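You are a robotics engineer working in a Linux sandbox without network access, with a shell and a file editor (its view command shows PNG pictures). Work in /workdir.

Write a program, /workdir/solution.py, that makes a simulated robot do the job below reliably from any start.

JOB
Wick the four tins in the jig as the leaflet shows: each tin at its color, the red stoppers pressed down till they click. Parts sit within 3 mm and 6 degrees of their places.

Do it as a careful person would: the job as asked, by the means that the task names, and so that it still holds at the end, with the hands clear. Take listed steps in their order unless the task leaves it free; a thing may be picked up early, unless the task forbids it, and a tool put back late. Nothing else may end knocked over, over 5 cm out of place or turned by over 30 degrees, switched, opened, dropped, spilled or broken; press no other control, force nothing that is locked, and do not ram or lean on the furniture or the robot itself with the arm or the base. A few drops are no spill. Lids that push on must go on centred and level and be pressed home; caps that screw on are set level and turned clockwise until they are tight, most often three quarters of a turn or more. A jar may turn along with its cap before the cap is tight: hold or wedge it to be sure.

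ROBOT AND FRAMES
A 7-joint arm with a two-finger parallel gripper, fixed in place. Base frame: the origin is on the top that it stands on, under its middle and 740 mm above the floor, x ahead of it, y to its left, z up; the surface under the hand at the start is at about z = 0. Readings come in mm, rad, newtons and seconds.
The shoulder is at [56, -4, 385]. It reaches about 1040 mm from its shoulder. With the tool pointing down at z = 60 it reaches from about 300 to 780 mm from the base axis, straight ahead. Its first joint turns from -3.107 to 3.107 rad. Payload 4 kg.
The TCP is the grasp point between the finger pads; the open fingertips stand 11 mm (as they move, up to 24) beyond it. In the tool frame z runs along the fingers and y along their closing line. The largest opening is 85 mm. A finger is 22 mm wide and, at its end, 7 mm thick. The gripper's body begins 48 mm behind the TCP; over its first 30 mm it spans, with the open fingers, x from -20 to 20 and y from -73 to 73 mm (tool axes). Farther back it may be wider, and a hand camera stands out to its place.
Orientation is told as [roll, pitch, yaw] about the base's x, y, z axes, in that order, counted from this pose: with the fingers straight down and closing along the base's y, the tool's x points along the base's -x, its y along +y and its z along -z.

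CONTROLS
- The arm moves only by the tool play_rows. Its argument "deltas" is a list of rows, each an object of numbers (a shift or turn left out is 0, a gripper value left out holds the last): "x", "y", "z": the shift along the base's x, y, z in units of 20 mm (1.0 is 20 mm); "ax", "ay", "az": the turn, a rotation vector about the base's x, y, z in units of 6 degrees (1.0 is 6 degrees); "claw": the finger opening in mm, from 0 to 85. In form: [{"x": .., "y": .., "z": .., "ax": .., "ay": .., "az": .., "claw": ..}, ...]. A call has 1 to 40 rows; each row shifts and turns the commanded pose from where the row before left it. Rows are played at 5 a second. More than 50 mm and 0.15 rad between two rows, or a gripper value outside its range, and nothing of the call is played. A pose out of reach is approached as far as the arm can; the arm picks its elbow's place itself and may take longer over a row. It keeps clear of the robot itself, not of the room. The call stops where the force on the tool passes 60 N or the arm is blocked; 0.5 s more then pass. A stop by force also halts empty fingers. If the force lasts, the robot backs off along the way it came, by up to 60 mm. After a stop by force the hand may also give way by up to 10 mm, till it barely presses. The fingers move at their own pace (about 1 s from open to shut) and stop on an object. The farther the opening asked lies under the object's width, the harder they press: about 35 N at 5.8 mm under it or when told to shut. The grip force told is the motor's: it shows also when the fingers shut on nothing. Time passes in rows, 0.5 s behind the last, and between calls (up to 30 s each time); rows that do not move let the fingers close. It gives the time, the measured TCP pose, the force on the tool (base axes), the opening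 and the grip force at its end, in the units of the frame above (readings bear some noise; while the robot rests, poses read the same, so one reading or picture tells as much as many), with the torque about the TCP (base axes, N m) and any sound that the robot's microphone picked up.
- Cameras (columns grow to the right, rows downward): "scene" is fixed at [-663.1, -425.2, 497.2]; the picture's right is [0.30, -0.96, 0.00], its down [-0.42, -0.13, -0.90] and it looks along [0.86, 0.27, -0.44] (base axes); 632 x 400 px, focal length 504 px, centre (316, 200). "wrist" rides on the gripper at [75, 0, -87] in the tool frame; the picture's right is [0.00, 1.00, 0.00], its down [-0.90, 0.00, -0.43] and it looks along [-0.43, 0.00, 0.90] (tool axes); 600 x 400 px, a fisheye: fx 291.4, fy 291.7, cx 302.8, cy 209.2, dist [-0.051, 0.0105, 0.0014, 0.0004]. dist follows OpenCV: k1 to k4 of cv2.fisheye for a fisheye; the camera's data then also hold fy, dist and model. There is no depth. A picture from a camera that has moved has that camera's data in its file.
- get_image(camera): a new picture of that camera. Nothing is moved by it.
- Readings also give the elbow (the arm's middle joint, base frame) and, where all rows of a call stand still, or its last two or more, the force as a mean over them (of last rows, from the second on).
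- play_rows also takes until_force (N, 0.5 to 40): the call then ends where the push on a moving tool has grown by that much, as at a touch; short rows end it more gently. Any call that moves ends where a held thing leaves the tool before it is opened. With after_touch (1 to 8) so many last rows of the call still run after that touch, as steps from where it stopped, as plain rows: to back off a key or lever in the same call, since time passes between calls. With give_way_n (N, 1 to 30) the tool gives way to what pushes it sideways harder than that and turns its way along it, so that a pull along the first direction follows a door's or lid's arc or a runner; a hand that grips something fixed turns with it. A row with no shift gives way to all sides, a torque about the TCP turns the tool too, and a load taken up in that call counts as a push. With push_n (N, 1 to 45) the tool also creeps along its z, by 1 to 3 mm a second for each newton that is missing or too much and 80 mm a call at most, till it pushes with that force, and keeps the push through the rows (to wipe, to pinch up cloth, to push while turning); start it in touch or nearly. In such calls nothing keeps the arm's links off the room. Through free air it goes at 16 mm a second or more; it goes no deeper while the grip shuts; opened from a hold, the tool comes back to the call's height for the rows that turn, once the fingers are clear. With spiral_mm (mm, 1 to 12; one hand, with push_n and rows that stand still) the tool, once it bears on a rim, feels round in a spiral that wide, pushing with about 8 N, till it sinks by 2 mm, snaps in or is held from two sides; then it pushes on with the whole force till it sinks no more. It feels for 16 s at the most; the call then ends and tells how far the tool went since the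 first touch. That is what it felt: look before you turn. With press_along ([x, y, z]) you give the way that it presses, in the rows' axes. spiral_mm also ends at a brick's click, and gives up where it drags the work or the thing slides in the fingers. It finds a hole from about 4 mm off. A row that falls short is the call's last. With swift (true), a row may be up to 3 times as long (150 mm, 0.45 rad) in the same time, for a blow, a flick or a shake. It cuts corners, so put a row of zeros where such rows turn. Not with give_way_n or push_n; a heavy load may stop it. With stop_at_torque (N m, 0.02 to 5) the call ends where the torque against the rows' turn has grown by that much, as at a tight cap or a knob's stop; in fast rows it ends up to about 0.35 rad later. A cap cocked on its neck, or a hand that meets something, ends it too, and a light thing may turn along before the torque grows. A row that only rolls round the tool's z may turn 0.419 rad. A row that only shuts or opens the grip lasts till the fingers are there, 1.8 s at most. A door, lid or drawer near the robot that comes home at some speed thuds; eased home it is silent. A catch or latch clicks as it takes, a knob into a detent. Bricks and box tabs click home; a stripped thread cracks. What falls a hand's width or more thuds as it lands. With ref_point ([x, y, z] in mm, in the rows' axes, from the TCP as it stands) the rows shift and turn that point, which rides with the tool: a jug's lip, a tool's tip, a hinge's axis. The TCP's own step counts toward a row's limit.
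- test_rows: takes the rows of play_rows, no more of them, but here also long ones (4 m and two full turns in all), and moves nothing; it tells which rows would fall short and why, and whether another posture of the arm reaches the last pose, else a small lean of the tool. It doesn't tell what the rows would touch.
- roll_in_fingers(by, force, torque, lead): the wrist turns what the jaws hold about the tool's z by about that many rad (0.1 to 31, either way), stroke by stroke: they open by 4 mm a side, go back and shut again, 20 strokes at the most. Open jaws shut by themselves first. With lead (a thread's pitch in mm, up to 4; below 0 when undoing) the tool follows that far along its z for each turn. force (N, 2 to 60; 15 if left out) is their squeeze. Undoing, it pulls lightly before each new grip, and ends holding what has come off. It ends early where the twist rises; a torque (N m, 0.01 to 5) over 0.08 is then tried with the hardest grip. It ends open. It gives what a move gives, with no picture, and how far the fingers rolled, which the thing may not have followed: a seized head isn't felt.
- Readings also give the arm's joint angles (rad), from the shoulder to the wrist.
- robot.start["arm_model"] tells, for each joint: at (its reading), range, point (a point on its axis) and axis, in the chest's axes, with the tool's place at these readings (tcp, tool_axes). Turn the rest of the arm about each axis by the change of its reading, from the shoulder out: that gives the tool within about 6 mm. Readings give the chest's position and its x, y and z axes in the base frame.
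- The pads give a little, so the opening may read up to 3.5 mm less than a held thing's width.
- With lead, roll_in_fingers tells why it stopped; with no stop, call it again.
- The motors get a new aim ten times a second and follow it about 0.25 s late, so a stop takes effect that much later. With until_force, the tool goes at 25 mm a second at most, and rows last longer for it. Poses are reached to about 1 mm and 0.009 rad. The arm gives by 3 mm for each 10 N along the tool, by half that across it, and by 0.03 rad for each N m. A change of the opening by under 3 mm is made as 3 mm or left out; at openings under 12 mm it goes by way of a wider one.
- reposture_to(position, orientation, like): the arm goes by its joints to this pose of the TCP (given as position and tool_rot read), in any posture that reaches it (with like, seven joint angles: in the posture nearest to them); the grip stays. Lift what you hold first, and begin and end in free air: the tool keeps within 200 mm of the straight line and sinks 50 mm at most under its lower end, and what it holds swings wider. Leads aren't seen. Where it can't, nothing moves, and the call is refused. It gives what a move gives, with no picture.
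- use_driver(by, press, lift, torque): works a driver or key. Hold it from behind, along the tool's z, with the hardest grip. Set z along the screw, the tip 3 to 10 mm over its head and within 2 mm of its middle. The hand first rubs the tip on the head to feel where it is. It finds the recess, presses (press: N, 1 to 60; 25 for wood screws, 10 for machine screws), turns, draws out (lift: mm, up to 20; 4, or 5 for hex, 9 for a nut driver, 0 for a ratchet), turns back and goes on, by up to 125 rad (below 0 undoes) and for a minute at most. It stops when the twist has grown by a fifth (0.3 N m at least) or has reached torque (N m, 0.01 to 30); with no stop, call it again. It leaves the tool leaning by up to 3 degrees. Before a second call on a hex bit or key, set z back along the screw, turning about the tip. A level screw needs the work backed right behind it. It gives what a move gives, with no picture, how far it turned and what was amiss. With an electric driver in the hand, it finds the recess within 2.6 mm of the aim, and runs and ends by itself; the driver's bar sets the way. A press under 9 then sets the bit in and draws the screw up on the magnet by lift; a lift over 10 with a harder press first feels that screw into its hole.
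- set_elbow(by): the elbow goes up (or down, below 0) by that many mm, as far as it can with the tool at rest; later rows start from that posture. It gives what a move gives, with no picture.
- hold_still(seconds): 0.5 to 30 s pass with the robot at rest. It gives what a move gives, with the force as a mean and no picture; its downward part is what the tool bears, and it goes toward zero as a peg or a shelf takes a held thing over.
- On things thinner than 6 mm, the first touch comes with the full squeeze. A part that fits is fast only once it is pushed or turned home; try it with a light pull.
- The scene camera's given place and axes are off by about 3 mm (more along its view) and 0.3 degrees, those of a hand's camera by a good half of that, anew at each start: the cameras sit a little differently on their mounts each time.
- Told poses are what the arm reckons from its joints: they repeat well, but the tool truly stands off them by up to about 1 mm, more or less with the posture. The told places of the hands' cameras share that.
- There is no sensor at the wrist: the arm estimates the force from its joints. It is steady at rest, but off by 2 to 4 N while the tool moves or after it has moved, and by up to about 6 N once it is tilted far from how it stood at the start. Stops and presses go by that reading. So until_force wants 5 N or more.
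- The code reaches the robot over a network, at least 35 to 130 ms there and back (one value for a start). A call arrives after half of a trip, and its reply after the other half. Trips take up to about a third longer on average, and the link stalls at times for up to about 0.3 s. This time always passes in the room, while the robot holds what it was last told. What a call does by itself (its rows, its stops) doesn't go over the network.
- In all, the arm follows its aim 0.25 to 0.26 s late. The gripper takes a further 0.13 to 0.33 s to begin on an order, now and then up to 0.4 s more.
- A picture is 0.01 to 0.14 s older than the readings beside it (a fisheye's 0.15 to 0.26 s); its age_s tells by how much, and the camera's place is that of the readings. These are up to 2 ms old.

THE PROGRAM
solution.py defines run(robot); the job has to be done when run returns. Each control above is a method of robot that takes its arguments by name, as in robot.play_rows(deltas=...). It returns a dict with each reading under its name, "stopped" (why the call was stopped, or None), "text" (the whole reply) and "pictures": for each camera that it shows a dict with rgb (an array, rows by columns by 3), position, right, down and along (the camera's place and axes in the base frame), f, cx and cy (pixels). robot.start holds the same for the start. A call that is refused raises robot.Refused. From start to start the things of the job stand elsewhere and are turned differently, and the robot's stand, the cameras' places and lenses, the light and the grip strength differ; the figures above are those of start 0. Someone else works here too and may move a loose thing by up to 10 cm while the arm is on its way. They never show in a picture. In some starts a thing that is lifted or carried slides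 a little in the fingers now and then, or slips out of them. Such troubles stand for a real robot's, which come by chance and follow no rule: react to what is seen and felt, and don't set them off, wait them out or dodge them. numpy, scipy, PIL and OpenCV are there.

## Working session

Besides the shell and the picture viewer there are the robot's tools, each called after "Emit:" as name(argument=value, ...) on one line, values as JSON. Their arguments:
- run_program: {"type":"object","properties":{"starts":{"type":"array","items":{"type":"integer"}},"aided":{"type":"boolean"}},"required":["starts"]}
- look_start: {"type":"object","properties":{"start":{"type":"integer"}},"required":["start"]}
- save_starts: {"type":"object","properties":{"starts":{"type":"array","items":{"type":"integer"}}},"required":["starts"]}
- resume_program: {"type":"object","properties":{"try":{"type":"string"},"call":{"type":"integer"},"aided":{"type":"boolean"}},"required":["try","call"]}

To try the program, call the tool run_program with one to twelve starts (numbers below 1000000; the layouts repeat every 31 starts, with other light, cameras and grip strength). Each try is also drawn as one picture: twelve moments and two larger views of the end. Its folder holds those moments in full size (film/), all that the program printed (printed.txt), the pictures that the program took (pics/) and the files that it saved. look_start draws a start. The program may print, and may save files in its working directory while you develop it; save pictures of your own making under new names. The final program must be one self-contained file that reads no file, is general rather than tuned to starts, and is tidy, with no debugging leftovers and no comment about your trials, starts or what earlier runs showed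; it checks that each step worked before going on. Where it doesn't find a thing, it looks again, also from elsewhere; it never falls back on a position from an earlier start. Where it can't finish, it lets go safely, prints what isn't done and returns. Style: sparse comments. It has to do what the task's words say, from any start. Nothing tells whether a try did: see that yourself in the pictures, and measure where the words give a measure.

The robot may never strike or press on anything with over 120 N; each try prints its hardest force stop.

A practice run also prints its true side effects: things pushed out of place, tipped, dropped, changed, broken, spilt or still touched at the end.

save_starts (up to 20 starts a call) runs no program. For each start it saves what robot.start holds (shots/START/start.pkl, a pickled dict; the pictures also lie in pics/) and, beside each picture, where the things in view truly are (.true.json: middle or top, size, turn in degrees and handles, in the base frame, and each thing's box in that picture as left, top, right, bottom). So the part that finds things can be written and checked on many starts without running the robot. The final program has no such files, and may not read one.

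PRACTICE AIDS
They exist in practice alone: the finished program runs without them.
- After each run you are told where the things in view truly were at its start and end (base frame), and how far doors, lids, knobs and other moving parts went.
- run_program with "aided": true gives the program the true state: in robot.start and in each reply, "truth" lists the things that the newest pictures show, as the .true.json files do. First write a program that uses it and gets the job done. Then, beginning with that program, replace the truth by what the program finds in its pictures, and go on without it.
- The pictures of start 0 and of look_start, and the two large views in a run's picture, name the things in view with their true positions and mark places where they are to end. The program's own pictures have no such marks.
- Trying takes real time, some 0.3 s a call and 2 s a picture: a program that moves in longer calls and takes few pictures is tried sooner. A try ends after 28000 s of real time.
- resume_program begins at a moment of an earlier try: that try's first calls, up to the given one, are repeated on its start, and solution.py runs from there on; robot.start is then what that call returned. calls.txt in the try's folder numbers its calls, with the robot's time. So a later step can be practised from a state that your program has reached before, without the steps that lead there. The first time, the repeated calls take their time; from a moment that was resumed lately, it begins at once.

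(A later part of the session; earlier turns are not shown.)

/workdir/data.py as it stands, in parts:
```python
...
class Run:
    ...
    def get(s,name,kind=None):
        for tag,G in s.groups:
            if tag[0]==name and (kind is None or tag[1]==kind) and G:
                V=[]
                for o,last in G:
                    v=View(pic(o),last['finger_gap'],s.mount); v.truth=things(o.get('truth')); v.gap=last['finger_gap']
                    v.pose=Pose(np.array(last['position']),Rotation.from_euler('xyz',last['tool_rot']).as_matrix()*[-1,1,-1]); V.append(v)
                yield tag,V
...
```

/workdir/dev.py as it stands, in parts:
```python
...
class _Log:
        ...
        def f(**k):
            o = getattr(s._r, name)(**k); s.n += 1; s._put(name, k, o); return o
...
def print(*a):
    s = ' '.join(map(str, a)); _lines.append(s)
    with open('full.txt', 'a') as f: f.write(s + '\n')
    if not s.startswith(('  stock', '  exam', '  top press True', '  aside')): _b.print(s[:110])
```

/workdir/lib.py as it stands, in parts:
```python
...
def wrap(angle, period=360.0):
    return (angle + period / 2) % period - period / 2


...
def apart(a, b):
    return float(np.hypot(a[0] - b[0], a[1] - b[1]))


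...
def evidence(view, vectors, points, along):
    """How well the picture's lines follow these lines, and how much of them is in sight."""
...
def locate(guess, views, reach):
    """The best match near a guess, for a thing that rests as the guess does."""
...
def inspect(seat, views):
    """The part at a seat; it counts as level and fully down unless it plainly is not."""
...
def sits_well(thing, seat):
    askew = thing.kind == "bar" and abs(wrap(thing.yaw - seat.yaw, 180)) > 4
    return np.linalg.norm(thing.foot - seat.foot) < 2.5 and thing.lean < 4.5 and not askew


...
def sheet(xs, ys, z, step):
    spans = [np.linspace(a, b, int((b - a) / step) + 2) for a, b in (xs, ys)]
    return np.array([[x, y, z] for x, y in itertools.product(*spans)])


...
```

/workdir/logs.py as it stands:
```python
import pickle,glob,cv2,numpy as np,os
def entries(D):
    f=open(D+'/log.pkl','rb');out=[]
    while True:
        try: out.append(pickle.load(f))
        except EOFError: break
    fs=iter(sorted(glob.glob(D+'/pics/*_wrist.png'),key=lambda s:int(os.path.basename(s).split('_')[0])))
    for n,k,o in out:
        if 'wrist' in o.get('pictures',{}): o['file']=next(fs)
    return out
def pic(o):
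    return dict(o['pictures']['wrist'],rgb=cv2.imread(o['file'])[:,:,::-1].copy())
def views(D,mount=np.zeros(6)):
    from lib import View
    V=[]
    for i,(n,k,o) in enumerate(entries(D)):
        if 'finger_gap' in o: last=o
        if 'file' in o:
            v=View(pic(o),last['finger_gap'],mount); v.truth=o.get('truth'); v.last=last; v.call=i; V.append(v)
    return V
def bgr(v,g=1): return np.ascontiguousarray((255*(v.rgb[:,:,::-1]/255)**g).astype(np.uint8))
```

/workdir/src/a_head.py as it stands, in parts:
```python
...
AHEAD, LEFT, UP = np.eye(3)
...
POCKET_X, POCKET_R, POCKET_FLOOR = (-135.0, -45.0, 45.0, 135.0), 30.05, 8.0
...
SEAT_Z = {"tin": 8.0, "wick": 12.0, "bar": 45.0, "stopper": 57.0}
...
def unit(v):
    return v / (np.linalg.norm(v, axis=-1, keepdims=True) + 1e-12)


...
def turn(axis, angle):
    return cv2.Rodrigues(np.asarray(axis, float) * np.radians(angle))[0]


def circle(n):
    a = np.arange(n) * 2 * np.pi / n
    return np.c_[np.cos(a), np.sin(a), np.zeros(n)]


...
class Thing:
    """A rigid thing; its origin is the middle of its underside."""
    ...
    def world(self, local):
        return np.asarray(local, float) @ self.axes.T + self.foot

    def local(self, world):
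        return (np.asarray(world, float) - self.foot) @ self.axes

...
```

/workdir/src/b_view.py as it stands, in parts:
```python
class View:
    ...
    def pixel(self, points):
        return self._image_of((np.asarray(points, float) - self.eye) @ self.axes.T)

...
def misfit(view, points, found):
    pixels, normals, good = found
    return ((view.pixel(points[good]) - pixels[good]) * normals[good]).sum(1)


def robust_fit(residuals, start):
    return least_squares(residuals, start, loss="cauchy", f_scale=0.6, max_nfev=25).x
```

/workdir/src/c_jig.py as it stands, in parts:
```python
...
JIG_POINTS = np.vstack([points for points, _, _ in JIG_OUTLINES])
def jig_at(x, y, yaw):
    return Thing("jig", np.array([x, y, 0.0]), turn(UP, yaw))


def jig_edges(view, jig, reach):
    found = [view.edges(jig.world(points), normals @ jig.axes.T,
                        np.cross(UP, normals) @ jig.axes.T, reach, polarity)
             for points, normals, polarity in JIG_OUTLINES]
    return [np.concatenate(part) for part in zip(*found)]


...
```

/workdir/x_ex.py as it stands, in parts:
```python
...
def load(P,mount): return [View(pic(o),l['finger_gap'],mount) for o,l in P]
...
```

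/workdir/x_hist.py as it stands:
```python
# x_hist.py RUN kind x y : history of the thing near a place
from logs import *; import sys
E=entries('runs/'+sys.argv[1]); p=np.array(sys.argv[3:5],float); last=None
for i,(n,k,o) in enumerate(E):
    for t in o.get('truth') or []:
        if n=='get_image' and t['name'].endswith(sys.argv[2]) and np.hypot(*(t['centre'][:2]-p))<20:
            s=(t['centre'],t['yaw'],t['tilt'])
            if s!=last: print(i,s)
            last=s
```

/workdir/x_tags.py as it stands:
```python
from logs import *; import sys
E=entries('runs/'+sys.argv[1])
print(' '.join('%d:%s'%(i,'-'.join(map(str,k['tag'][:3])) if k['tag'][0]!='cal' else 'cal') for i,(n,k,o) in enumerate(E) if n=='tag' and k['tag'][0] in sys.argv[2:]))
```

```bash
cd /workdir && cat > x_place.py <<'E'
# gathers every placement (over..post) of all aided runs into place.pkl
from logs import *; from lib import *
import sys,os
out=pickle.load(open('place.pkl','rb')) if os.path.exists('place.pkl') else {}
for D in sorted(glob.glob('runs/0[123]*')):
    r=D.split('/')[1]
    if r in out or r<'012' or not os.path.exists(D+'/log.pkl'): continue
    try: E=entries(D)
    except Exception: continue
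    L=[];cur=None;jig=None
    for i,(n,k,o) in enumerate(E):
        if 'position' in o: last=o
        if n=='tag':
            t=k['tag']
            if t[0]=='cal': jig=t[1:3]
            if t[0]=='at': pick=last
            if t[0]=='over': cur=dict(run=r,i=i,kind=t[1],calls=[],before=None,after=[],jig=jig,pick=pick['position'],pickrot=pick['tool_rot'])
            elif t[0]=='post' and cur: cur['pocket']=t[2]
            else: cur=None
        elif cur:
            if n=='get_image':
                T=[t for t in o.get('truth') or [] if apart(t['centre'],cur.setdefault('pos',last['position']))<45]
                if cur['before'] is None: cur['before']=T; cur['rot']=last['tool_rot']; cur['gap0']=last['finger_gap']
                else: cur['after']+=T
            elif n=='note':
                cur[k['what']]=k
                if k['what']=='post': L.append(cur); cur=None
            elif n=='play_rows' and 'pocket' not in cur: cur['calls'].append((o['position'],o['contact_force'],o['finger_gap'],o.get('heard'),k['deltas'][0].get('claw'),k.get('until_force')))
    out[r]=L
pickle.dump(out,open('place.pkl','wb')); print(len(out),sum(map(len,out.values())))
E
python3 x_place.py; cat > x_pl2.py <<'E'
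from lib import *; import pickle
P=[p for L in pickle.load(open('place.pkl','rb')).values() for p in L]
def g(T,k): return next((t for t in T or [] if t['name'].endswith(k)),None)
if __name__=='__main__':
  rows=[]
  for p in P:
    if p['kind']=='stopper' and g(p['before'],'bar') and g(p['after'],'bar'):
        b,a=g(p['before'],'bar'),g(p['after'],'bar')
        C=list(itertools.takewhile(lambda c:c[4] is None,p['calls']))
        rows.append((abs(wrap(a['yaw']-b['yaw'])),p['run'],p['i'],round(wrap(np.degrees(p['rot'][2])-b['yaw'],180)),round(np.degrees(p['rot'][1])),'off',round(apart(p['pos'],p['post']['ref']),1),'z',p['pick'][2],min(c[0][2] for c in C),'gap',p['gap0'],max(c[2] for c in C),'F',max(c[1][2] for c in p['calls']),'top',len(p['calls'])-len(C)>2))
  print(len(rows),Counter(r[0] for r in rows))
  for r in sorted(rows)[::-1][:14]: print(*r)
  print(np.percentile([r[12] for r in rows],[10,50,90,97]), np.mean([r[-1] for r in rows]))
  print('wick tilts after wick/bar', Counter((p['kind'],g(p['after'],'wick')['tilt']) for p in P if g(p['after'],'wick') and p['kind']!='tin'))
E
python3 x_pl2.py
```

```text
85 1157
275 Counter({0.0: 249, 1.0: 18, 2.0: 4, 3.0: 2, 5.0: 1, 14.0: 1})
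14.0 025_start151 715 30 0 off 6.5 z 27.1 83.2 gap 13.6 16.0 F 14.5 top False
5.0 025_start149 661 46 -12 off 4.6 z 28.8 84.5 gap 13.2 14.8 F 21.7 top True
3.0 014_start24 678 30 -12 off 8.9 z 29.1 86.0 gap 13.2 14.9 F 30.7 top True
3.0 012_start12 592 45 0 off 0.5 z 26.7 83.7 gap 14.0 15.6 F 28.4 top True
2.0 025_start151 760 30 -8 off 6.9 z 26.4 84.0 gap 12.2 15.0 F 28.5 top True
2.0 025_start150 911 45 -12 off 11.1 z 28.9 85.9 gap 13.7 15.6 F 14.5 top False
2.0 023_start42 1126 0 0 off 0.2 z 27.0 83.7 gap 13.7 15.1 F 31.4 top True
2.0 014_start30 718 60 0 off 0.4 z 27.0 84.1 gap 14.4 16.0 F 26.5 top True
1.0 025_start151 626 30 0 off 0.5 z 27.0 83.6 gap 13.3 15.6 F 24.8 top False
1.0 025_start149 617 30 0 off 0.1 z 26.8 83.7 gap 14.0 15.5 F 19.0 top False
1.0 025_start142 620 30 0 off 0.6 z 26.8 84.0 gap 13.6 15.6 F 25.0 top True
1.0 024_start141 744 60 0 off 0.4 z 26.6 83.2 gap 14.1 15.9 F 12.1 top False
1.0 023_start36 1176 0 0 off 0.4 z 26.9 83.5 gap 13.5 15.3 F 22.7 top False
1.0 023_start34 1168 30 -4 off 1.6 z 26.7 83.5 gap 13.2 14.8 F 16.9 top False
[14.8 15.6 16.  16.1] 0.24363636363636362
wick tilts after wick/bar Counter({('wick', 0): 290, ('stopper', 0): 268, ('bar', 0): 241, ('bar', 1): 35, ('stopper', 1): 5, ('bar', 2): 4, ('bar', 3): 1, ('bar', 52): 1, ('stopper', 52): 1, ('bar', 12): 1, ('stopper', 16): 1})
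```

```bash
cd /workdir; cat > x_pl3.py <<'E'
from x_pl2 import *
from collections import defaultdict
J=defaultdict(list)
for p in P:
    if p['jig'] is not None: J[int(p['run'].split('start')[1])%31].append((*p['jig'][0][:2].round(1),round(p['jig'][1],2)))
G=defaultdict(set)
for L,v in J.items():
    for x in v: G[(round(x[0]/10),round(x[1]/10+.2))].add(x)
TRUE={k:np.median(list(v),0) for k,v in G.items()}
def seat_true(p):
    x=p['jig'][0]; m=TRUE[(round(x[0]/10),round(x[1]/10+.2))]
    return jig_at(m[0],m[1],round(m[2]/45)*45).world([POCKET_X[p['pocket']],0,0])[:2]
if __name__=='__main__':
  for k,v in sorted(G.items()): print(len(v),TRUE[k].round(2),np.std(list(v),0).round(2))
  for stage,kinds in (('tin',['tin']),('wick',['wick']),('bar',['bar','wick']),('stopper',['stopper','bar','wick','tin'])):
    for k in kinds:
        e=np.array([(np.linalg.norm(g(p['after'],k)['centre'][:2]-seat_true(p))) for p in P if p['kind']==stage and p['jig'] is not None and g(p['after'],k)])
        print(stage,k,len(e),np.percentile(e,[50,90,97,99]).round(1),'>2.4:',np.sort(e[e>2.4]).round(1))
  for p in P:
    if p['kind']=='stopper' and p['jig'] is not None and g(p['after'],'bar') and g(p['after'],'stopper'):
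        s=seat_true(p); f=lambda T,k:(g(T,k)['centre'][:2]-s).round(1) if g(T,k) else None
        if max(np.linalg.norm(f(p['after'],k)) for k in('bar','stopper'))>2.2: print(p['run'],p['pocket'],'cal',(p['post']['ref'][:2]-s).round(1),'held',f(p['before'],'stopper'),'bar',f(p['before'],'bar'),'->',f(p['after'],'bar'),'st',f(p['after'],'stopper'),'seen',(p['post']['foot'][:2]-s).round(1),'tilt',round(np.degrees(p['rot'][1])),len(p['calls']))
E
python3 x_pl3.py
```

```text
3 [ 207.2  -192.8    44.99] [0.41 1.02 0.02]
3 [233.   209.4   89.98] [0.41 0.96 0.04]
7 [232.6  260.2   89.93] [0.59 0.55 0.05]
4 [233.2  359.8   89.96] [0.59 0.46 0.03]
2 [ 277.65 -122.6    44.98] [0.15 0.   0.01]
12 [282.9  210.3   90.01] [0.26 0.53 0.05]
11 [282.9  259.9   89.98] [0.43 0.31 0.04]
20 [283.05 309.95  90.  ] [0.78 0.48 0.06]
11 [282.7 359.8  90. ] [0.44 0.33 0.03]
2 [419.65  18.55  44.97] [0.15 0.05 0.01]
5 [419.6   89.6   44.95] [0.56 0.38 0.04]
tin tin 307 [0.9 1.2 1.6 1.7] >2.4: []
wick wick 290 [0.7 1.4 1.7 2.1] >2.4: [2.6]
bar bar 283 [1.1 1.8 2.3 2.6] >2.4: [2.4 2.5 2.5 2.6 2.9 2.9 3.1]
bar wick 283 [0.7 1.4 1.8 2.2] >2.4: [ 2.6 18. ]
stopper stopper 275 [1.1 1.8 2.2 2.3] >2.4: [14.9]
stopper bar 275 [1.  1.6 2.  2.4] >2.4: [2.5 3.3 9.1]
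stopper wick 275 [1.1 1.8 2.2 2.3] >2.4: [ 7.2 17.1]
stopper tin 275 [0.7 1.2 1.4 1.6] >2.4: []
012_start12 1 cal [-0.4 -0.3] held [-0.1  1.1] bar [0.9 0.1] -> [0.9 1.1] st [0.9 2.1] seen [0.4 1. ] tilt 0 20
018_start94 0 cal [ 0.6 -0.8] held [ 0.1 -1.3] bar [ 1.1 -1.3] -> [ 1.1 -2.3] st [ 0.1 -1.3] seen [ 0.3 -2.6] tilt -4 19
023_start40 0 cal [-1.2  0.2] held [-0.7  2.2] bar [0.3 1.2] -> [0.3 1.2] st [-0.7  2.2] seen [-1.9  1.2] tilt 0 19
023_start40 1 cal [-1.1  0.2] held [0.3 1.2] bar [-0.7  1.2] -> [0.3 1.2] st [0.3 2.2] seen [-0.9  1.4] tilt 0 22
023_start42 1 cal [ 0.7 -1.3] held [-0.6 -1.2] bar [ 0.4 -1.2] -> [-0.6 -2.2] st [ 0.4 -1.2] seen [ 0.7 -1.9] tilt 0 20
024_start136 3 cal [-0.8  0.5] held [-1.1  1.1] bar [-2.1  2.1] -> [-1.1  2.1] st [-1.1  1.1] seen [-1.   0.6] tilt -4 4
024_start140 2 cal [0.8 0.1] held [1.1 0.1] bar [1.1 0.1] -> [1.1 0.1] st [2.1 1.1] seen [ 1.9 -0.3] tilt -20 10
024_start141 3 cal [-0.6 -0.2] held [0.3 1.2] bar [0.3 1.2] -> [0.3 1.2] st [-0.7  2.2] seen [-1.3  1. ] tilt 0 9
025_start149 1 cal [0.8 0.6] held [0.4 0.8] bar [1.4 0.8] -> [1.4 0.8] st [1.4 1.8] seen [0.9 1.7] tilt 0 4
025_start149 3 cal [0.8 0.6] held [0.4 0.8] bar [1.4 1.8] -> [2.4 8.8] st [  4.4 -14.2] seen [-4.6 -6.8] tilt -12 18
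025_start150 3 cal [0.2 0.7] held [1.1 1.1] bar [0.1 1.1] -> [1.1 3.1] st [0.1 2.1] seen [0.1 1.9] tilt -12 8
```

```bash
cd /workdir && cat > x_low.py <<'E'
from data import *; import sys
rows=[]
for D in sorted(sum((glob.glob('runs/%s*'%p) for p in sys.argv[1:]),[])):
    R=Run(D.split('/')[1])
    for top,kind in (('bar','wick'),('stopper','bar')):
        for tag,V in R.get('post',top):
            seat=Thing(kind,R.jig.world([POCKET_X[tag[2]],0,SEAT_Z[kind]]),turn(UP,R.jig.yaw+90))
            T=next((t for v in V for t in v.truth if t.kind==kind and apart(t.foot,seat.foot)<25),None)
            s=inspect(seat,V)
            rows.append((kind,D[5:],tag[2],round(float(s.score),2),(s.foot-seat.foot).round(1),round(s.lean,1),round(wrap(s.yaw-seat.yaw,180),1),bool(sits_well(s,seat)),T and ((T.foot-seat.foot)[:2].round(1),T.t['tilt'],round(wrap(T.yaw-seat.yaw,180)))))
for kind in ('wick','bar'):
    r=[x for x in rows if x[0]==kind]
    print(kind,len(r),'score',np.percentile([x[3] for x in r],[0,3,10,50]),'off',np.percentile([np.linalg.norm(x[4]) for x in r],[50,90,97]).round(1),'err',np.percentile([np.linalg.norm(x[4][:2]-x[8][0]) for x in r if x[8]],[50,90,97]).round(1))
    for x in r:
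        if not x[7] or x[3]<.25 or (x[8] and x[8][1]>1): print(*x)
E
export OMP_NUM_THREADS=1; (python3 x_low.py 025 > o1 &  python3 x_low.py 024 018 > o2; wait); cat o1 o2
```

```text
wick 42 score [0.15  0.16  0.161 0.215] off [ 7.5 11.1 14.3] err [ 6.9  8.9 10.3]
wick 025_start142 0 0.23 [5.7 4.8 0. ] 0.0 0.0 False (array([ 0.2, -0.7]), 0, 87)
wick 025_start142 1 0.23 [11.3  4.2  8.7] 2.1 -0.0 False (array([-0.4, -0.4]), 1, -47)
wick 025_start142 2 0.19 [-5.1 -7.4  0. ] 0.0 0.0 False (array([ 0. , -0.1]), 0, 9)
wick 025_start142 3 0.24 [-2.1  7.7  0. ] 0.0 0.0 False (array([ 0.5, -0.8]), 0, -9)
wick 025_start143 0 0.17 [-0.7 -1.3  0. ] 0.0 0.0 True (array([ 0.4, -0.6]), 0, 40)
wick 025_start143 1 0.16 [ 5.3 -4.1  0. ] 0.0 0.0 False (array([0.3, 0.4]), 0, 44)
wick 025_start143 2 0.19 [3.7 2.  0. ] 0.0 0.0 False (array([0.2, 1.4]), 0, 63)
wick 025_start143 3 0.16 [-0.3  6.4  0. ] 0.0 0.0 False (array([0.2, 0.4]), 0, -19)
wick 025_start144 0 0.18 [-2.5  5.   0. ] 0.0 0.0 False (array([ 0.5, -0.3]), 0, 23)
wick 025_start144 1 0.17 [-1.1  0.2  0. ] 0.0 0.0 True (array([ 0.5, -0.3]), 0, 31)
wick 025_start144 2 0.16 [8.8 3.8 0. ] 0.0 0.0 False (array([0.5, 0.7]), 0, 11)
wick 025_start144 3 0.18 [-0.2  0.6  0. ] 0.0 0.0 True (array([ 0.5, -0.3]), 0, -42)
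wick 025_start145 0 0.16 [-1.5 -8.2  8.9] 1.7 -0.0 False (array([ 0.3, -0.5]), 0, 5)
wick 025_start145 1 0.2 [ 5.4 -4.  -4.3] 1.9 0.0 False (array([0.4, 0.5]), 0, 64)
wick 025_start145 2 0.2 [7.1 3.6 0. ] 0.0 0.0 False (array([-0.6, -0.5]), 0, 12)
wick 025_start145 3 0.49 [0.5 0.1 5. ] 0.8 0.0 False (array([0.4, 0.5]), 0, 64)
wick 025_start147 0 0.22 [-2.1 -0.  -4.3] 3.3 0.0 False (array([-0.4,  0.1]), 0, 32)
wick 025_start148 0 0.22 [0.9 8.7 5.7] 2.4 -0.0 False (array([-0.7,  0.5]), 0, -68)
wick 025_start148 1 0.19 [-1.5 10.8  0. ] 0.0 0.0 False (array([0.4, 0.5]), 1, 7)
wick 025_start148 2 0.21 [ 7.8 -5.3  0. ] 0.0 0.0 False (array([ 0.4, -0.5]), 0, -82)
wick 025_start148 2 0.22 [0.8 0.1 0. ] 0.0 0.0 True (array([ 1.4, -0.5]), 1, -82)
wick 025_start148 3 0.18 [8.8 2.8 0. ] 0.0 0.0 False (array([0.4, 0.5]), 0, -67)
wick 025_start149 0 0.27 [-2.8  1.1 -6.9] 3.8 0.0 False (array([-0.4, -0.8]), 0, 72)
wick 025_start149 1 0.2 [ 0.5 -7.9  0. ] 0.0 0.0 False (array([-0.4,  0.2]), 0, -10)
wick 025_start149 3 0.26 [-2.4 -4.7  0. ] 0.0 0.0 False (array([-0.4,  1.2]), 12, -61)
wick 025_start149 3 0.24 [ -2.3   8.4 -12.6] 0.8 0.0 False (array([-0.4,  0.2]), 2, -55)
wick 025_start150 0 0.2 [ 0.6 -0.   0. ] 0.0 0.0 True (array([ 1. , -0.6]), 1, -82)
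wick 025_start150 1 0.15 [-1.  -0.2  0. ] 0.0 0.0 True (array([-1. , -0.6]), 0, 49)
wick 025_start150 2 0.17 [-0.4 -8.3  7.3] 4.6 -0.1 False (array([-1. , -0.6]), 0, -26)
wick 025_start150 3 0.18 [-1.4 -9.4 -4.2] 2.7 0.0 False (array([-0.1,  0.4]), 0, -44)
wick 025_start151 0 0.27 [-1.7 -0.3 -5.1] 2.4 0.0 False (array([-0.3, -0.2]), 0, 71)
wick 025_start151 1 0.17 [-1.4  7.5  8. ] 1.6 -0.0 False (array([0.7, 0.8]), 0, -40)
wick 025_start151 2 0.22 [7.4 2.5 0. ] 0.0 0.0 False (array([-0.2,  0.8]), 0, -26)
wick 025_start152 0 0.23 [7.1 4.2 7.6] 1.9 0.0 False (array([-0.3,  0.1]), 0, 75)
wick 025_start152 1 0.22 [ 7.2  2.6 -0.5] 4.9 -0.1 False (array([0.1, 0.5]), 0, 68)
wick 025_start152 2 0.22 [-3.   6.7  0. ] 0.0 0.0 False (array([ 0.4, -0.2]), 0, -78)
wick 025_start152 3 0.23 [-3.3  7.   0. ] 0.0 0.0 False (array([ 0.8, -0.8]), 0, -38)
bar 40 score [0.34   0.3417 0.359  0.39  ] off [1.  1.9 2.3] err [1.1 1.6 1.8]
bar 025_start145 1 0.38 [ 0.8 -1.1  1.9] 6.7 0.6 False (array([0.4, 0.5]), 0, 0)
bar 025_start149 3 0.5 [2.1 8.4 0. ] 0.0 -5.4 False (array([1.6, 8.2]), 0, -6)
bar 025_start150 1 0.38 [-0.4 -1.3  0.5] 7.1 -0.2 False (array([-0. ,  0.4]), 0, 0)
bar 025_start151 2 0.39 [-0.5 -2.2  0. ] 0.0 13.9 False (array([-0.2, -1.2]), 0, 14)
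wick 80 score [0.11   0.1337 0.159  0.21  ] off [ 6.  11.2 12.8] err [ 2.8  9.8 10.8]
wick 018_start100 0 0.18 [3.7 7.8 4.6] 2.3 0.0 False (array([-0.1, -0.2]), 0, 8)
wick 018_start100 1 0.13 [0.3 0.3 0. ] 0.0 0.0 True (array([-0. , -0.2]), 1, -84)
wick 018_start100 2 0.19 [ 3.6 -8.   4.9] 0.7 -0.0 False (array([ 1. , -0.2]), 0, 55)
wick 018_start100 3 0.23 [-6.   2.5  0. ] 0.0 0.0 False (array([ 0.1, -0.2]), 0, 11)
wick 018_start101 0 0.19 [ 0.3 -0.2  0. ] 0.0 0.0 True (array([ 0.5, -0.3]), 0, 58)
wick 018_start101 1 0.19 [ 6.1 -3.5  0. ] 0.0 0.0 False (array([0.5, 0.7]), 0, 56)
wick 018_start101 2 0.19 [1.2 0.3 0. ] 0.0 0.0 True (array([0.5, 0.7]), 0, 84)
wick 018_start103 0 0.21 [ 0.8 -0.2  0. ] 0.0 0.0 True (array([-0.4, -0.4]), 0, 53)
wick 018_start103 1 0.19 [ 1.3 -0.3  0. ] 0.0 0.0 True (array([ 0.8, -0.4]), 0, -89)
wick 018_start103 2 0.17 [ 3.1 -8.   0. ] 0.0 0.0 False (array([-0.1, -0.4]), 0, -59)
wick 018_start103 3 0.17 [1.7 8.1 5.1] 3.0 0.0 False (array([ 0.1, -0.4]), 0, -33)
wick 018_start115 0 0.15 [-0.2  7.5  0. ] 0.0 0.0 False (array([-0.4, -0.1]), 0, 67)
wick 018_start115 1 0.2 [ 5.8 -4.4  0. ] 0.0 0.0 False (array([-0.4, -0.1]), 0, -37)
wick 018_start123 0 0.16 [-0.   0.2  0. ] 0.0 0.0 True (array([-0.1,  0.4]), 0, -83)
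wick 018_start123 1 0.21 [-2.6 -0.1 -6.6] 3.1 0.0 False (array([-0.1,  0.4]), 0, 41)
wick 018_start123 3 0.19 [ 5.1 -9.   8.6] 5.0 -0.1 False (array([-0.2, -0.6]), 0, 28)
wick 018_start93 0 0.22 [10.2  5.4  4.9] 1.5 -0.0 False (array([ 0.6, -0.7]), 0, -71)
wick 018_start93 1 0.23 [10.2  4.2  6.5] 1.1 -0.0 False (array([-0. ,  0.6]), 0, 75)
wick 018_start93 2 0.2 [9.4 3.5 7.5] 4.6 -0.0 False (array([-0.7, -0. ]), 0, -78)
wick 018_start94 0 0.21 [-0.   6.6  4.1] 2.7 0.0 False (array([-0.5, -0.5]), 0, -79)
wick 018_start94 1 0.16 [ 0.5 -1.4  0. ] 0.0 0.0 True (array([ 0.5, -0.5]), 0, 23)
wick 018_start96 0 0.24 [ 1.1 -0.3  0. ] 0.0 0.0 True (array([0.9, 0.3]), 1, -15)
wick 018_start96 1 0.19 [-0.3  0.7  0. ] 0.0 0.0 True (array([ 0.2, -0.2]), 1, -53)
wick 018_start96 2 0.11 [ 4.3 -6.3  0. ] 0.0 0.0 False (array([0.5, 0.2]), 0, 28)
wick 018_start96 3 0.39 [0.7 0.2 4.4] 0.2 -0.0 False (array([ 0.8, -0.4]), 0, -70)
wick 018_start97 0 0.22 [ 0.1 -0.9  0. ] 0.0 0.0 True (array([ 0.2, -0.4]), 0, 57)
wick 018_start97 1 0.17 [ 6.4 -3.5  0. ] 0.0 0.0 False (array([1.1, 0.6]), 0, 32)
wick 018_start97 2 0.17 [  0.7 -10.2   0. ] 0.0 0.0 False (array([0.1, 0.6]), 0, -83)
wick 018_start97 3 0.41 [0.8 1.2 6. ] 1.5 -0.0 False (array([-0. ,  0.6]), 0, 28)
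wick 018_start98 0 0.21 [-0.9  3.5  0. ] 0.0 0.0 False (array([ 0.1, -0. ]), 0, 89)
wick 018_start98 2 0.21 [-7.2  2.5  0. ] 0.0 0.0 False (array([ 0., -0.]), 0, -59)
wick 024_start126 0 0.27 [ -2.   -2.1 -16.3] 2.2 -0.0 False (array([ 0.4, -0.2]), 0, 70)
wick 024_start126 1 0.25 [-1.8  4.7  0. ] 0.0 0.0 False (array([0.5, 0.8]), 0, 24)
wick 024_start126 2 0.21 [-5.8  2.1  0. ] 0.0 0.0 False (array([0.6, 0.8]), 0, -72)
wick 024_start126 3 0.17 [10.1  3.6  0. ] 0.0 0.0 False (array([0.7, 0.8]), 1, 53)
wick 024_start130 0 0.2 [-0.2 -0.5  0. ] 0.0 0.0 True (array([-0.3, -0.1]), 0, 32)
wick 024_start130 1 0.15 [ 0.3 -1.2  0. ] 0.0 0.0 True (array([ 0. , -0.7]), 0, 3)
wick 024_start130 2 0.21 [8.3 5.4 5. ] 1.6 -0.0 False (array([-0.7, -0.3]), 0, 19)
wick 024_start130 3 0.16 [-0.7  0.4  0. ] 0.0 0.0 True (array([-1.4,  0.2]), 0, -79)
wick 024_start133 0 0.23 [-2.3  0.7 -5.3] 2.3 0.0 False (array([-1. , -0.3]), 0, -68)
wick 024_start133 1 0.23 [ 4.5 10.2  6.4] 3.9 -0.0 False (array([0. , 0.7]), 0, 86)
wick 024_start133 2 0.23 [-0.6  0.3  0. ] 0.0 0.0 True (array([ 0. , -0.3]), 0, 63)
wick 024_start133 3 0.11 [ 5.3 -2.3  0. ] 0.0 0.0 False (array([-1. , -0.3]), 0, 2)
wick 024_start135 0 0.28 [-2.7  0.4 -6.5] 5.1 0.1 False (array([0.3, 0.2]), 0, 79)
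wick 024_start135 1 0.29 [-0.4  7.4  2.5] 5.0 -0.1 False (array([-0.7, -0.8]), 0, -62)
wick 024_start135 2 0.22 [ 0.6 -0.4  0. ] 0.0 0.0 True (array([ 0.3, -0.8]), 0, -56)
wick 024_start135 3 0.23 [ 0.4 -0.4  0. ] 0.0 0.0 True (array([-0.7,  0.2]), 0, 66)
wick 024_start136 0 0.17 [-0.9  0.6  0. ] 0.0 0.0 True (array([-0. ,  0.5]), 0, 45)
wick 024_start136 1 0.23 [ 6.9 -8.4  5. ] 7.3 0.2 False (array([-0.1,  0.5]), 0, -89)
wick 024_start136 2 0.24 [ 4.2 -8.3  3.9] 6.7 0.2 False (array([-0.2,  0.5]), 0, 19)
wick 024_start136 3 0.24 [0.4 0.3 0. ] 0.0 0.0 True (array([-0.2,  0.5]), 0, -53)
wick 024_start137 0 0.19 [ 5.  -7.1  5.3] 0.5 -0.0 False (array([-0.2,  0.2]), 0, -88)
wick 024_start137 1 0.15 [7.2 3.4 0. ] 0.0 0.0 False (array([-0.2,  0.2]), 0, -32)
wick 024_start137 2 0.17 [-3.9  6.5 -5.8] 0.4 0.0 False (array([0.8, 0.2]), 0, 49)
wick 024_start137 3 0.18 [-6. -2.  0.] 0.0 0.0 False (array([-0.2,  0.2]), 0, -44)
wick 024_start138 0 0.17 [0.2 0.6 0. ] 0.0 0.0 True (array([1.2, 1.1]), 0, 18)
wick 024_start138 1 0.18 [-3.   5.5  0. ] 0.0 0.0 False (array([1. , 1.1]), 0, 19)
wick 024_start138 2 0.24 [ 6.4 -1.1  0. ] 0.0 0.0 False (array([0.9, 1.1]), 0, 29)
wick 024_start138 3 0.43 [ 0.5 -0.4  4.1] 1.3 0.0 False (array([-0.2,  1.1]), 1, -69)
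wick 024_start139 0 0.16 [-0.  -0.1  0. ] 0.0 0.0 True (array([0.5, 0.2]), 0, 34)
wick 024_start139 1 0.15 [ 6.4 -3.3  0. ] 0.0 0.0 False (array([0.5, 0.2]), 0, -84)
wick 024_start139 2 0.14 [-1.2 -0.   0. ] 0.0 0.0 True (array([-0.6,  0.2]), 0, 3)
wick 024_start139 3 0.4 [0.  0.3 4.8] 0.1 -0.0 False (array([0.3, 0.2]), 0, -8)
wick 024_start140 0 0.19 [0.1 0.1 0. ] 0.0 0.0 True (array([0.3, 0. ]), 0, -26)
wick 024_start140 1 0.27 [ -1.2  -0.1 -11.1] 1.1 -0.0 False (array([-0.7,  0. ]), 0, -34)
wick 024_start140 2 0.2 [-6.3  2.4  0. ] 0.0 0.0 False (array([-0.7,  0. ]), 0, -8)
wick 024_start141 0 0.24 [-2.3  0.3 -5.2] 1.8 0.0 False (array([-0. ,  0.4]), 0, 49)
wick 024_start141 1 0.2 [1.  8.8 0. ] 0.0 0.0 False (array([-0.1,  1.4]), 0, 79)
wick 024_start141 2 0.24 [2.  9.4 7.1] 2.7 0.0 False (array([-0.1,  0.4]), 0, -53)
wick 024_start141 3 0.25 [7.9 4.2 0. ] 0.0 0.0 False (array([0.9, 2.4]), 0, -67)
bar 80 score [0.33 0.35 0.35 0.38] off [1.1 1.9 2.3] err [0.9 1.7 2.5]
bar 018_start103 0 0.43 [-0.1 -1.2  1.1] 4.8 0.3 False (array([-0.4, -0.4]), 0, 0)
bar 018_start96 1 0.38 [-1.  -1.1  1.7] 8.5 0.0 False (array([ 0.2, -0.2]), 0, 0)
bar 024_start136 3 0.41 [-0.4  0.6  0.4] 4.6 0.5 False (array([-0.2,  1.5]), 0, 0)
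bar 024_start138 1 0.4 [ 0.9 -1.4  1.6] 5.7 0.3 False (array([1. , 1.1]), 0, 0)
bar 024_start140 3 0.43 [ 1.2 -1.7  1.6] 6.3 0.4 False (array([ 0.2, -1. ]), 0, 0)
bar 024_start141 3 0.43 [0.2 0.1 0.7] 4.7 -0.4 False (array([0.9, 1.4]), 0, -1)
```

```bash
cd /workdir; cat > x_rod.py <<'E'
from data import *; import sys
tiles=[]
for D in ['025_start149','025_start142','024_start126','018_start100','025_start144','024_start139']:
    R=Run(D)
    for tag,V in list(R.get('post','bar'))[1:4]:
        seat=R.jig.world([POCKET_X[tag[2]],0,66])
        for v in V:
            c=v.pixel(seat); im=cv2.getRectSubPix(bgr(v),(90,90),tuple(map(float,c)))
            im=cv2.resize(im,None,fx=2.6,fy=2.6,interpolation=cv2.INTER_CUBIC)
            for z in (-9,20): cv2.circle(im,tuple(((v.pixel(seat+z*UP)-c+45)*2.6).astype(int)),2,(0,255,0),-1)
            tiles.append(im)
cv2.imwrite('v/rod.png',np.vstack([np.hstack(tiles[k:k+6]) for k in range(0,len(tiles),6)]))
E
OMP_NUM_THREADS=1 python3 x_rod.py
```

```text
(no output)
```

View /workdir/v/rod.png

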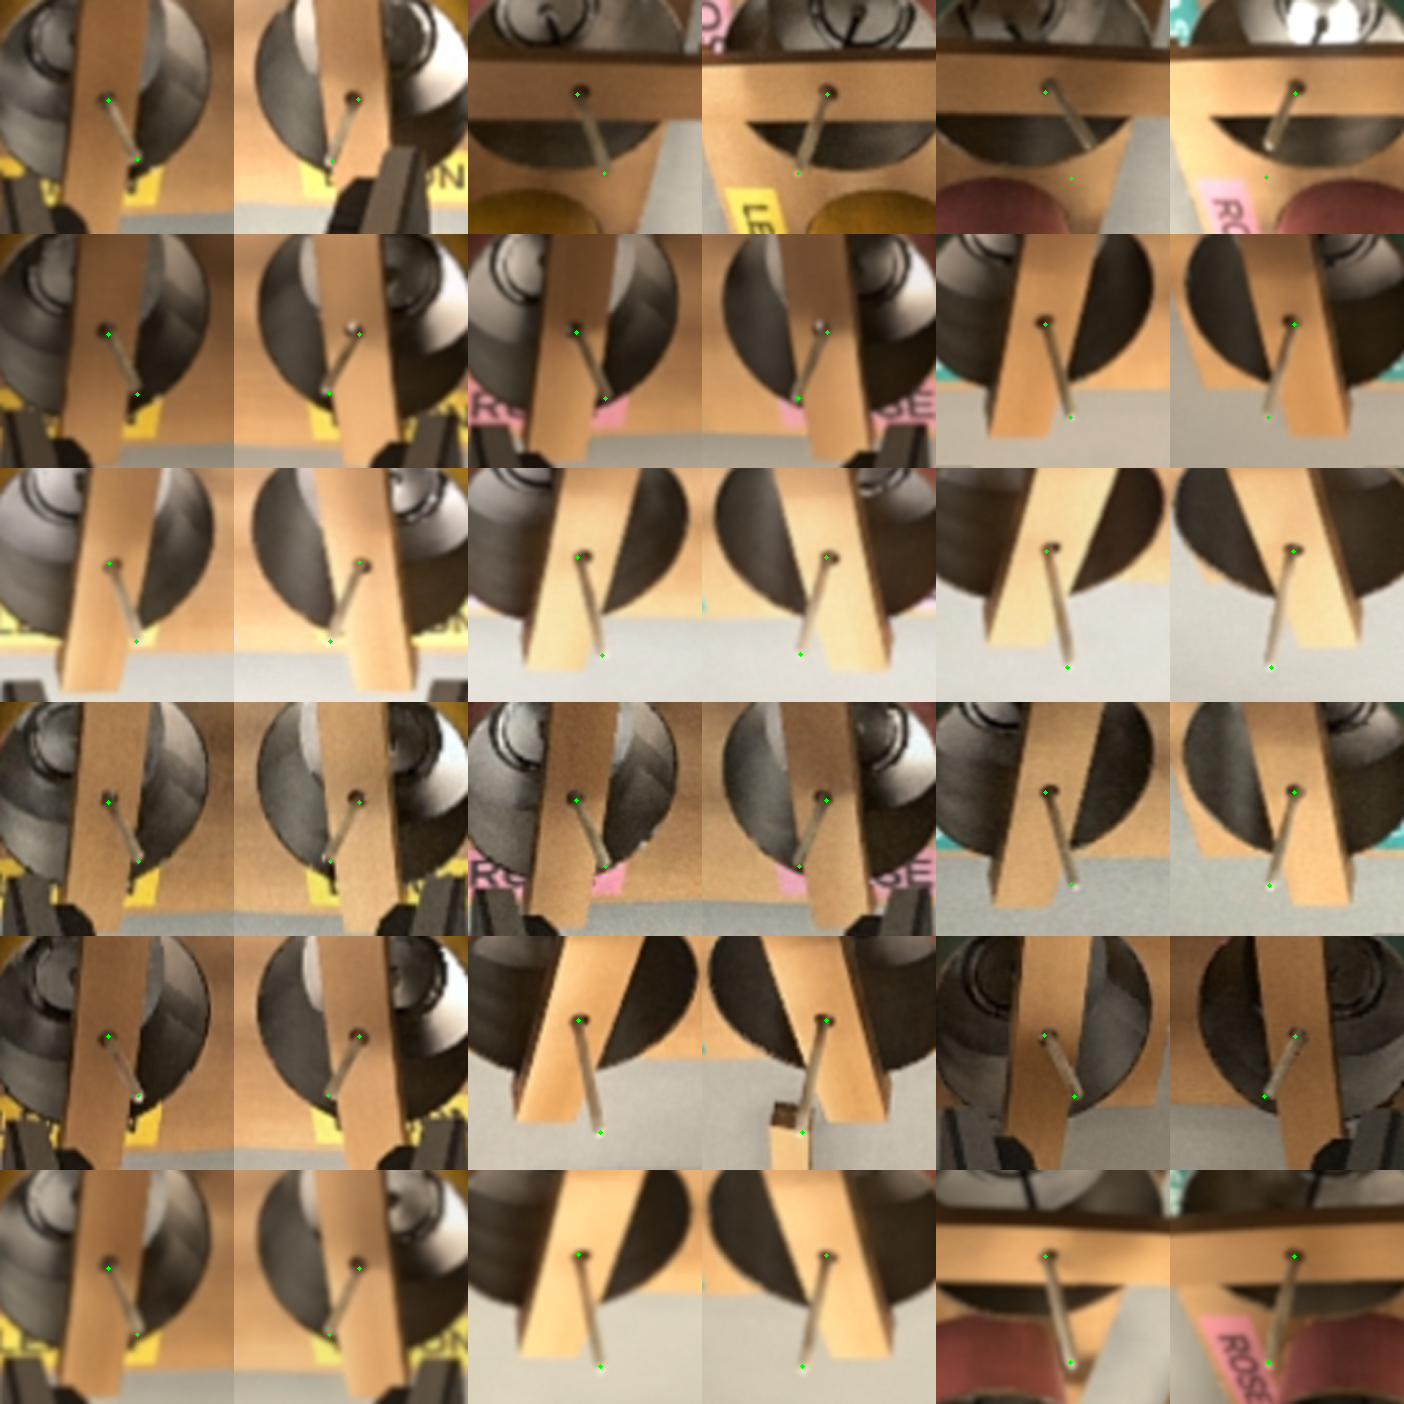

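```bash
cd /workdir && cat > x_rod2.py <<'E'
from data import *; import sys
def fitrod(bar,views,mode):
    roots=bar.world(sheet((-1,1),(-1,1),12,1.1)); tips=sheet((-9,9),(-9,9),29,0.8)
    best=(-1,)
    ways=unit(tips)[:,None]; run=ways*np.linspace(3,28,14)[:,None]
    S=[]
    for r in roots:
        tot=0
        for v in views:
            side=1.25*unit(np.cross(UP,v.eye-r))
            if 's' in mode: tot=tot+np.array(evidence(v,v.streaks,r+run,ways))
            if 'b' in mode: tot=tot+sum(np.array(evidence(v,v.borders,r+run+k*side,ways)) for k in(-1,1))/2
            if 'c' in mode: tot=tot+sum(np.array(evidence(v,v.crisp_borders,r+run+k*side,ways)) for k in(-1,1))/2
        S.append(tot[0]/(tot[1]+.2))
    S=np.array(S); i,j=np.unravel_index(S.argmax(),S.shape)
    lean=np.degrees(np.arccos(ways[:,0,2]))
    return lean[j],S.max(),S[:,lean<3].max(),tips[j][:2]
rows={m:[] for m in('s','b','c','sc')}
for D in sorted(sum((glob.glob('runs/%s*'%p) for p in sys.argv[1:]),[])):
    R=Run(D.split('/')[1])
    for tag,V in R.get('post','bar'):
        seat=Thing('bar',R.jig.world([POCKET_X[tag[2]],0,45]),turn(UP,R.jig.yaw+90))
        T=next((t for v in V for t in v.truth if t.kind=='wick' and apart(t.foot,seat.foot)<25),None)
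        bar=locate(seat,V,5)
        for m in rows: rows[m].append((*fitrod(bar,V,m),T.t['tilt'] if T else -1,D[9:],tag[2]))
for m,r in rows.items():
    print(m,len(r),'lean',np.percentile([x[0] for x in r],[50,90,97]).round(1),'score',np.percentile([x[1] for x in r],[0,5,50]).round(2),[(round(x[0]),round(float(x[1]),2),round(float(x[2]),2),*x[4:]) for x in r if x[0]>4.5 or x[4]>3][:7])
E
export OMP_NUM_THREADS=1; (python3 x_rod2.py 025 014 > o1 &  python3 x_rod2.py 024 018 > o2; wait); cat o1 o2
```

```text
s 82 lean [ 3.9 10.2 12. ] score [0.36 0.4  0.53] [(7, 0.58, 0.52, 0, 'start20', 1), (11, 0.45, 0.33, 0, 'start25', 0), (8, 0.53, 0.42, 0, 'start25', 1), (11, 0.48, 0.34, 0, 'start25', 2), (7, 0.51, 0.49, 0, 'start26', 1), (12, 0.36, 0.28, 0, 'start27', 0), (7, 0.4, 0.37, 0, 'start28', 0)]
b 82 lean [2.4 4.5 5.7] score [0.37 0.4  0.49] [(5, 0.57, 0.55, 0, 'start24', 3), (5, 0.37, 0.32, 2, 'start25', 2), (6, 0.39, 0.39, 0, 'start28', 2), (7, 0.49, 0.49, 1, 'start9', 3), (5, 0.48, 0.45, 0, 'start143', 2), (5, 0.5, 0.48, 0, 'start144', 0), (17, 0.48, 0.15, 12, 'start149', 3)]
c 82 lean [2.4 4.5 5.5] score [0.31 0.34 0.42] [(5, 0.32, 0.28, 2, 'start25', 2), (5, 0.42, 0.41, 1, 'start9', 3), (5, 0.4, 0.39, 0, 'start143', 2), (17, 0.37, 0.11, 12, 'start149', 3)]
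sc 82 lean [ 2.4  5.5 11.9] score [0.33 0.37 0.47] [(12, 0.39, 0.37, 0, 'start25', 0), (8, 0.43, 0.4, 0, 'start25', 1), (5, 0.43, 0.42, 2, 'start25', 2), (11, 0.39, 0.37, 0, 'start28', 1), (12, 0.39, 0.39, 0, 'start6', 2), (5, 0.48, 0.47, 1, 'start142', 1), (10, 0.45, 0.44, 0, 'start143', 0)]
s 80 lean [ 3.9 10.  12.6] score [0.33 0.42 0.52] [(9, 0.38, 0.33, 0, 'start100', 0), (7, 0.39, 0.38, 1, 'start100', 1), (9, 0.46, 0.4, 0, 'start100', 2), (18, 0.38, 0.37, 0, 'start101', 2), (5, 0.53, 0.5, 0, 'start103', 2), (8, 0.43, 0.38, 0, 'start115', 1), (9, 0.47, 0.45, 0, 'start123', 0)]
b 80 lean [2.4 4.5 5.5] score [0.33 0.42 0.51] [(5, 0.45, 0.43, 0, 'start115', 3), (5, 0.43, 0.42, 0, 'start94', 3), (7, 0.49, 0.46, 0, 'start126', 1), (5, 0.61, 0.6, 1, 'start126', 3), (7, 0.56, 0.56, 0, 'start133', 3), (5, 0.65, 0.64, 0, 'start141', 3)]
c 80 lean [2.4 3.9 6.4] score [0.28 0.35 0.42] [(5, 0.36, 0.35, 0, 'start115', 3), (7, 0.4, 0.39, 0, 'start126', 1), (7, 0.45, 0.44, 0, 'start133', 3), (7, 0.43, 0.42, 0, 'start135', 3)]
sc 80 lean [ 2.4  4.7 10.5] score [0.23 0.37 0.47] [(7, 0.4, 0.38, 0, 'start93', 1), (12, 0.37, 0.35, 0, 'start98', 0), (13, 0.39, 0.36, 0, 'start126', 1), (8, 0.42, 0.4, 0, 'start133', 0), (8, 0.5, 0.49, 0, 'start133', 3), (10, 0.37, 0.36, 0, 'start135', 0), (10, 0.32, 0.28, 0, 'start136', 0)]
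```

```bash
cd /workdir; cat > x_loc.py <<'E'
from data import *; import sys
from x_pl3 import TRUE
def drift(views,jig):
    x=np.zeros(2)
    keep=np.hypot(JIG_POINTS[:,:1]-POCKET_X,JIG_POINTS[:,1:2]).min(1)>POCKET_R+1
    for reach in (4,2.5):
        J=jig_at(*(jig.foot[:2]+x),jig.yaw)
        found=[jig_edges(v,J,reach) for v in views]
        for f,v in zip(found,views): f[2]&=keep&(np.linalg.norm(J.world(JIG_POINTS)-v.eye,axis=1)<260)
        res=lambda x:np.concatenate([misfit(v,jig.world(JIG_POINTS)+[*x,0],f) for v,f in zip(views,found)]+[x])
        x=robust_fit(res,x)
    return x,(abs(res(x))<1).sum()
out=[]
for D in sorted(sum((glob.glob('runs/%s*'%p) for p in sys.argv[2:]),[])):
    R=Run(D.split('/')[1]); x=R.jig.foot; m=TRUE[(round(x[0]/10),round(x[1]/10+.2))]; TJ=jig_at(m[0],m[1],round(m[2]/45)*45)
    N=[k for n,k,o in R.E if n=='note' and k['what']=='over']
    for (tag,V),note in zip(R.get('over'),N):
        kind=tag[1]; k=abs(R.jig.local(note['ref'])[0]-POCKET_X).argmin()
        seat,true=(j.world([POCKET_X[k],0,0])[:2] for j in (R.jig,TJ))
        T=max((t for t in V[0].truth if t.kind==kind and apart(t.foot,seat)<8),key=lambda t:t.foot[2],default=None)
        if T: out.append(('over',kind,T.foot[:2]-true-(note['ref'][:2]-seat),*drift(V,R.jig),(note['foot']-note['ref'])[:2],V[0].pose.axes))
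    for tag,V in R.get('post','stopper'):
      s=drift(V,R.jig)
      for kind in('bar','stopper'):
        seat=Thing(kind,R.jig.world([POCKET_X[tag[2]],0,SEAT_Z[kind]]),turn(UP,R.jig.yaw+90)); true=TJ.world([POCKET_X[tag[2]],0,0])[:2]
        T=next((t for v in V for t in v.truth if t.kind==kind and apart(t.foot,seat.foot)<6),None)
        if T: out.append(('post',kind,T.foot[:2]-true,*s,(locate(seat,V,4).foot-seat.foot)[:2],V[0].pose.axes))
pickle.dump(out,open(sys.argv[1],'wb'))
E
export OMP_NUM_THREADS=1; (python3 x_loc.py l1.pkl 025 014 &  python3 x_loc.py l2.pkl 024 018; wait); cat > x_loc2.py <<'E'
import pickle,numpy as np
O=pickle.load(open('l1.pkl','rb'))+pickle.load(open('l2.pkl','rb'))
q=lambda e:np.percentile(np.linalg.norm(e,axis=1),[50,90,99]).round(2)
for what,kinds in(('over',('tin','wick','bar','stopper')),('post',('bar','stopper'))):
  for kind in kinds:
    r=[o for o in O if o[:2]==(what,kind)]
    e,s,n,m,A=(np.array([o[k] for o in r]) for k in range(2,7))
    tool=lambda e:np.einsum('ni,nij->nj',e,A[:,:2,:2])
    if what=='over': print(what,kind,len(r),'raw',q(e),'corr',q(e+s),'half',q(e+.6*s),'n',np.percentile(n,[0,10,50]),'tool mean',tool(e).mean(0).round(2),tool(s).mean(0).round(2),'sd',tool(e).std(0).round(2),tool(e+s).std(0).round(2))
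    else: print(what,kind,len(r),'true',q(e),'meas err',q(m-e),'local',q(m-s-e),'bias',tool(m-e).mean(0).round(2),tool(m-s-e).mean(0).round(2),'sd',tool(m-s-e).std(0).round(2))
E
python3 x_loc2.py
```

```text
over tin 160 raw [0.86 1.52 2.13] corr [0.86 1.52 2.35] half [0.86 1.47 2.07] n [29. 40. 92.] tool mean [0.61 0.03] [-0.17  0.12] sd [0.64 0.6 ] [0.68 0.66]
over wick 160 raw [0.62 1.18 1.75] corr [0.69 1.23 2.  ] half [0.65 1.19 1.87] n [ 49.  67. 109.] tool mean [0.   0.08] [-0.12  0.11] sd [0.49 0.68] [0.52 0.68]
over bar 162 raw [0.82 1.45 3.07] corr [0.77 1.42 2.69] half [0.73 1.35 2.66] n [52. 67. 92.] tool mean [0.46 0.01] [-0.24  0.17] sd [0.76 0.56] [0.76 0.55]
over stopper 158 raw [0.68 1.22 1.72] corr [0.59 1.16 1.68] half [0.63 1.18 1.63] n [36.  53.4 99. ] tool mean [0.38 0.  ] [-0.16  0.12] sd [0.48 0.54] [0.47 0.54]
post bar 155 true [0.95 1.53 2.42] meas err [0.87 1.41 1.75] local [0.74 1.22 1.57] bias [-0.66  0.34] [-0.49  0.18] sd [0.47 0.43]
post stopper 155 true [1.05 1.77 2.29] meas err [0.83 1.3  1.75] local [0.64 1.06 1.39] bias [-0.58  0.35] [-0.42  0.2 ] sd [0.4  0.39]
```

```bash
cd /workdir; grep -v refused runs/025_start152/full.txt | cut -c1-150; python3 x_tags.py 025_start152 tour exam; python3 - <<'E'
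from logs import *
E=entries('runs/025_start152')
for i,(n,k,o) in enumerate(E):
    if 'force on the tool' in str(o.get('stopped')) and k.get('until_force')==12:
        print(i,o['position'],o['contact_force'],o['finger_gap'])
        for j in (range(i,0,-1),range(i,len(E))):
            q=next(E[m][2] for m in j if E[m][0]=='get_image'); print([(t['name'],t['centre'],t['tilt']) for t in q['truth'] if np.hypot(*(np.array(t['centre'])-o['position'])[:2])<130])
E
```

```text
  stock 15 / 16 min 0.50
  stock 16 / 16 min 0.52
Looking again: the arm stopped (stopped in row 17: the force on the tool changed by as much as was asked; the commanded pose now lies on the row's lin
  stock 13 / 14 min 0.50 tin[445. 151.  21.] l0
  stock 14 / 14 min 0.53 tin[445. 151.  21.] l0 bar[ -45. -180.    6.] l0
  exam tin[446. 151.  21.] l0 s0.70 [(0, 0.2)]
  exam bar[ -45. -180.    6.] l0 s0.65 [(0, 0.7)]
  SWING STOP the held thing left the tool; the commanded pose is now the measured one [ 347.3 -235.3  194.9]
Looking again: the arm stopped (the held thing left the tool; the commanded pose is now the measured one).
  stock 2 / 2 min 0.53 stopper[ 459. -215.    6.] l0
  exam stopper[ 459. -215.    8.] l90 s0.56 [(90, 1.0)]
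  aside stopper tilt -36 -> -36 lean 90 low 0.6
  exam stopper[524. -34.   8.] l90 s0.61 [(90, 1.0)]
  at stopper d2.9 s0.61
  aside stopper tilt 40 -> -50 lean 0 low 5.0
  exam stopper[525. -32.   7.] l179 s0.80 [(180, 0.7)]
  aside stopper tilt -44 -> 36 lean 100 low 0.1
  exam stopper[524. -38.   8.] l90 s0.61 [(90, 1.2)]
  aside stopper tilt 36 -> -44 lean 10 low 2.6
  exam stopper[524. -34.   7.] l179 s0.80 []
  aside stopper tilt -48 -> 32 lean 99 low -0.2
Looking again: no stopper was found within reach.
  stock 1 / 1 min 0.55 stopper[524. -35.   6.] l0
  exam stopper[525. -35.   8.] l90 s0.61 [(90, 1.1)]
  aside stopper tilt 40 -> -50 lean 0 low 5.1
  exam stopper[524. -34.   7.] l0 s0.76 [(0, 0.7)]
All four tins are wicked.
1:tour 176:tour 242:exam-tin 629:exam-bar 811:tour 887:exam-stopper 934:exam-stopper 983:exam-stopper 1039:exam-stopper 1089:exam-stopper 1140:tour 1172:exam-stopper 1219:exam-stopper
174 [425.4, 224.6, 50.8] [0.0, 0.2, 0.5] 70.8
[('pink tin', [425.0, 225.0, 21.0], 0)]
[('pink tin', [446.0, 151.0, 21.0], 0)]
```

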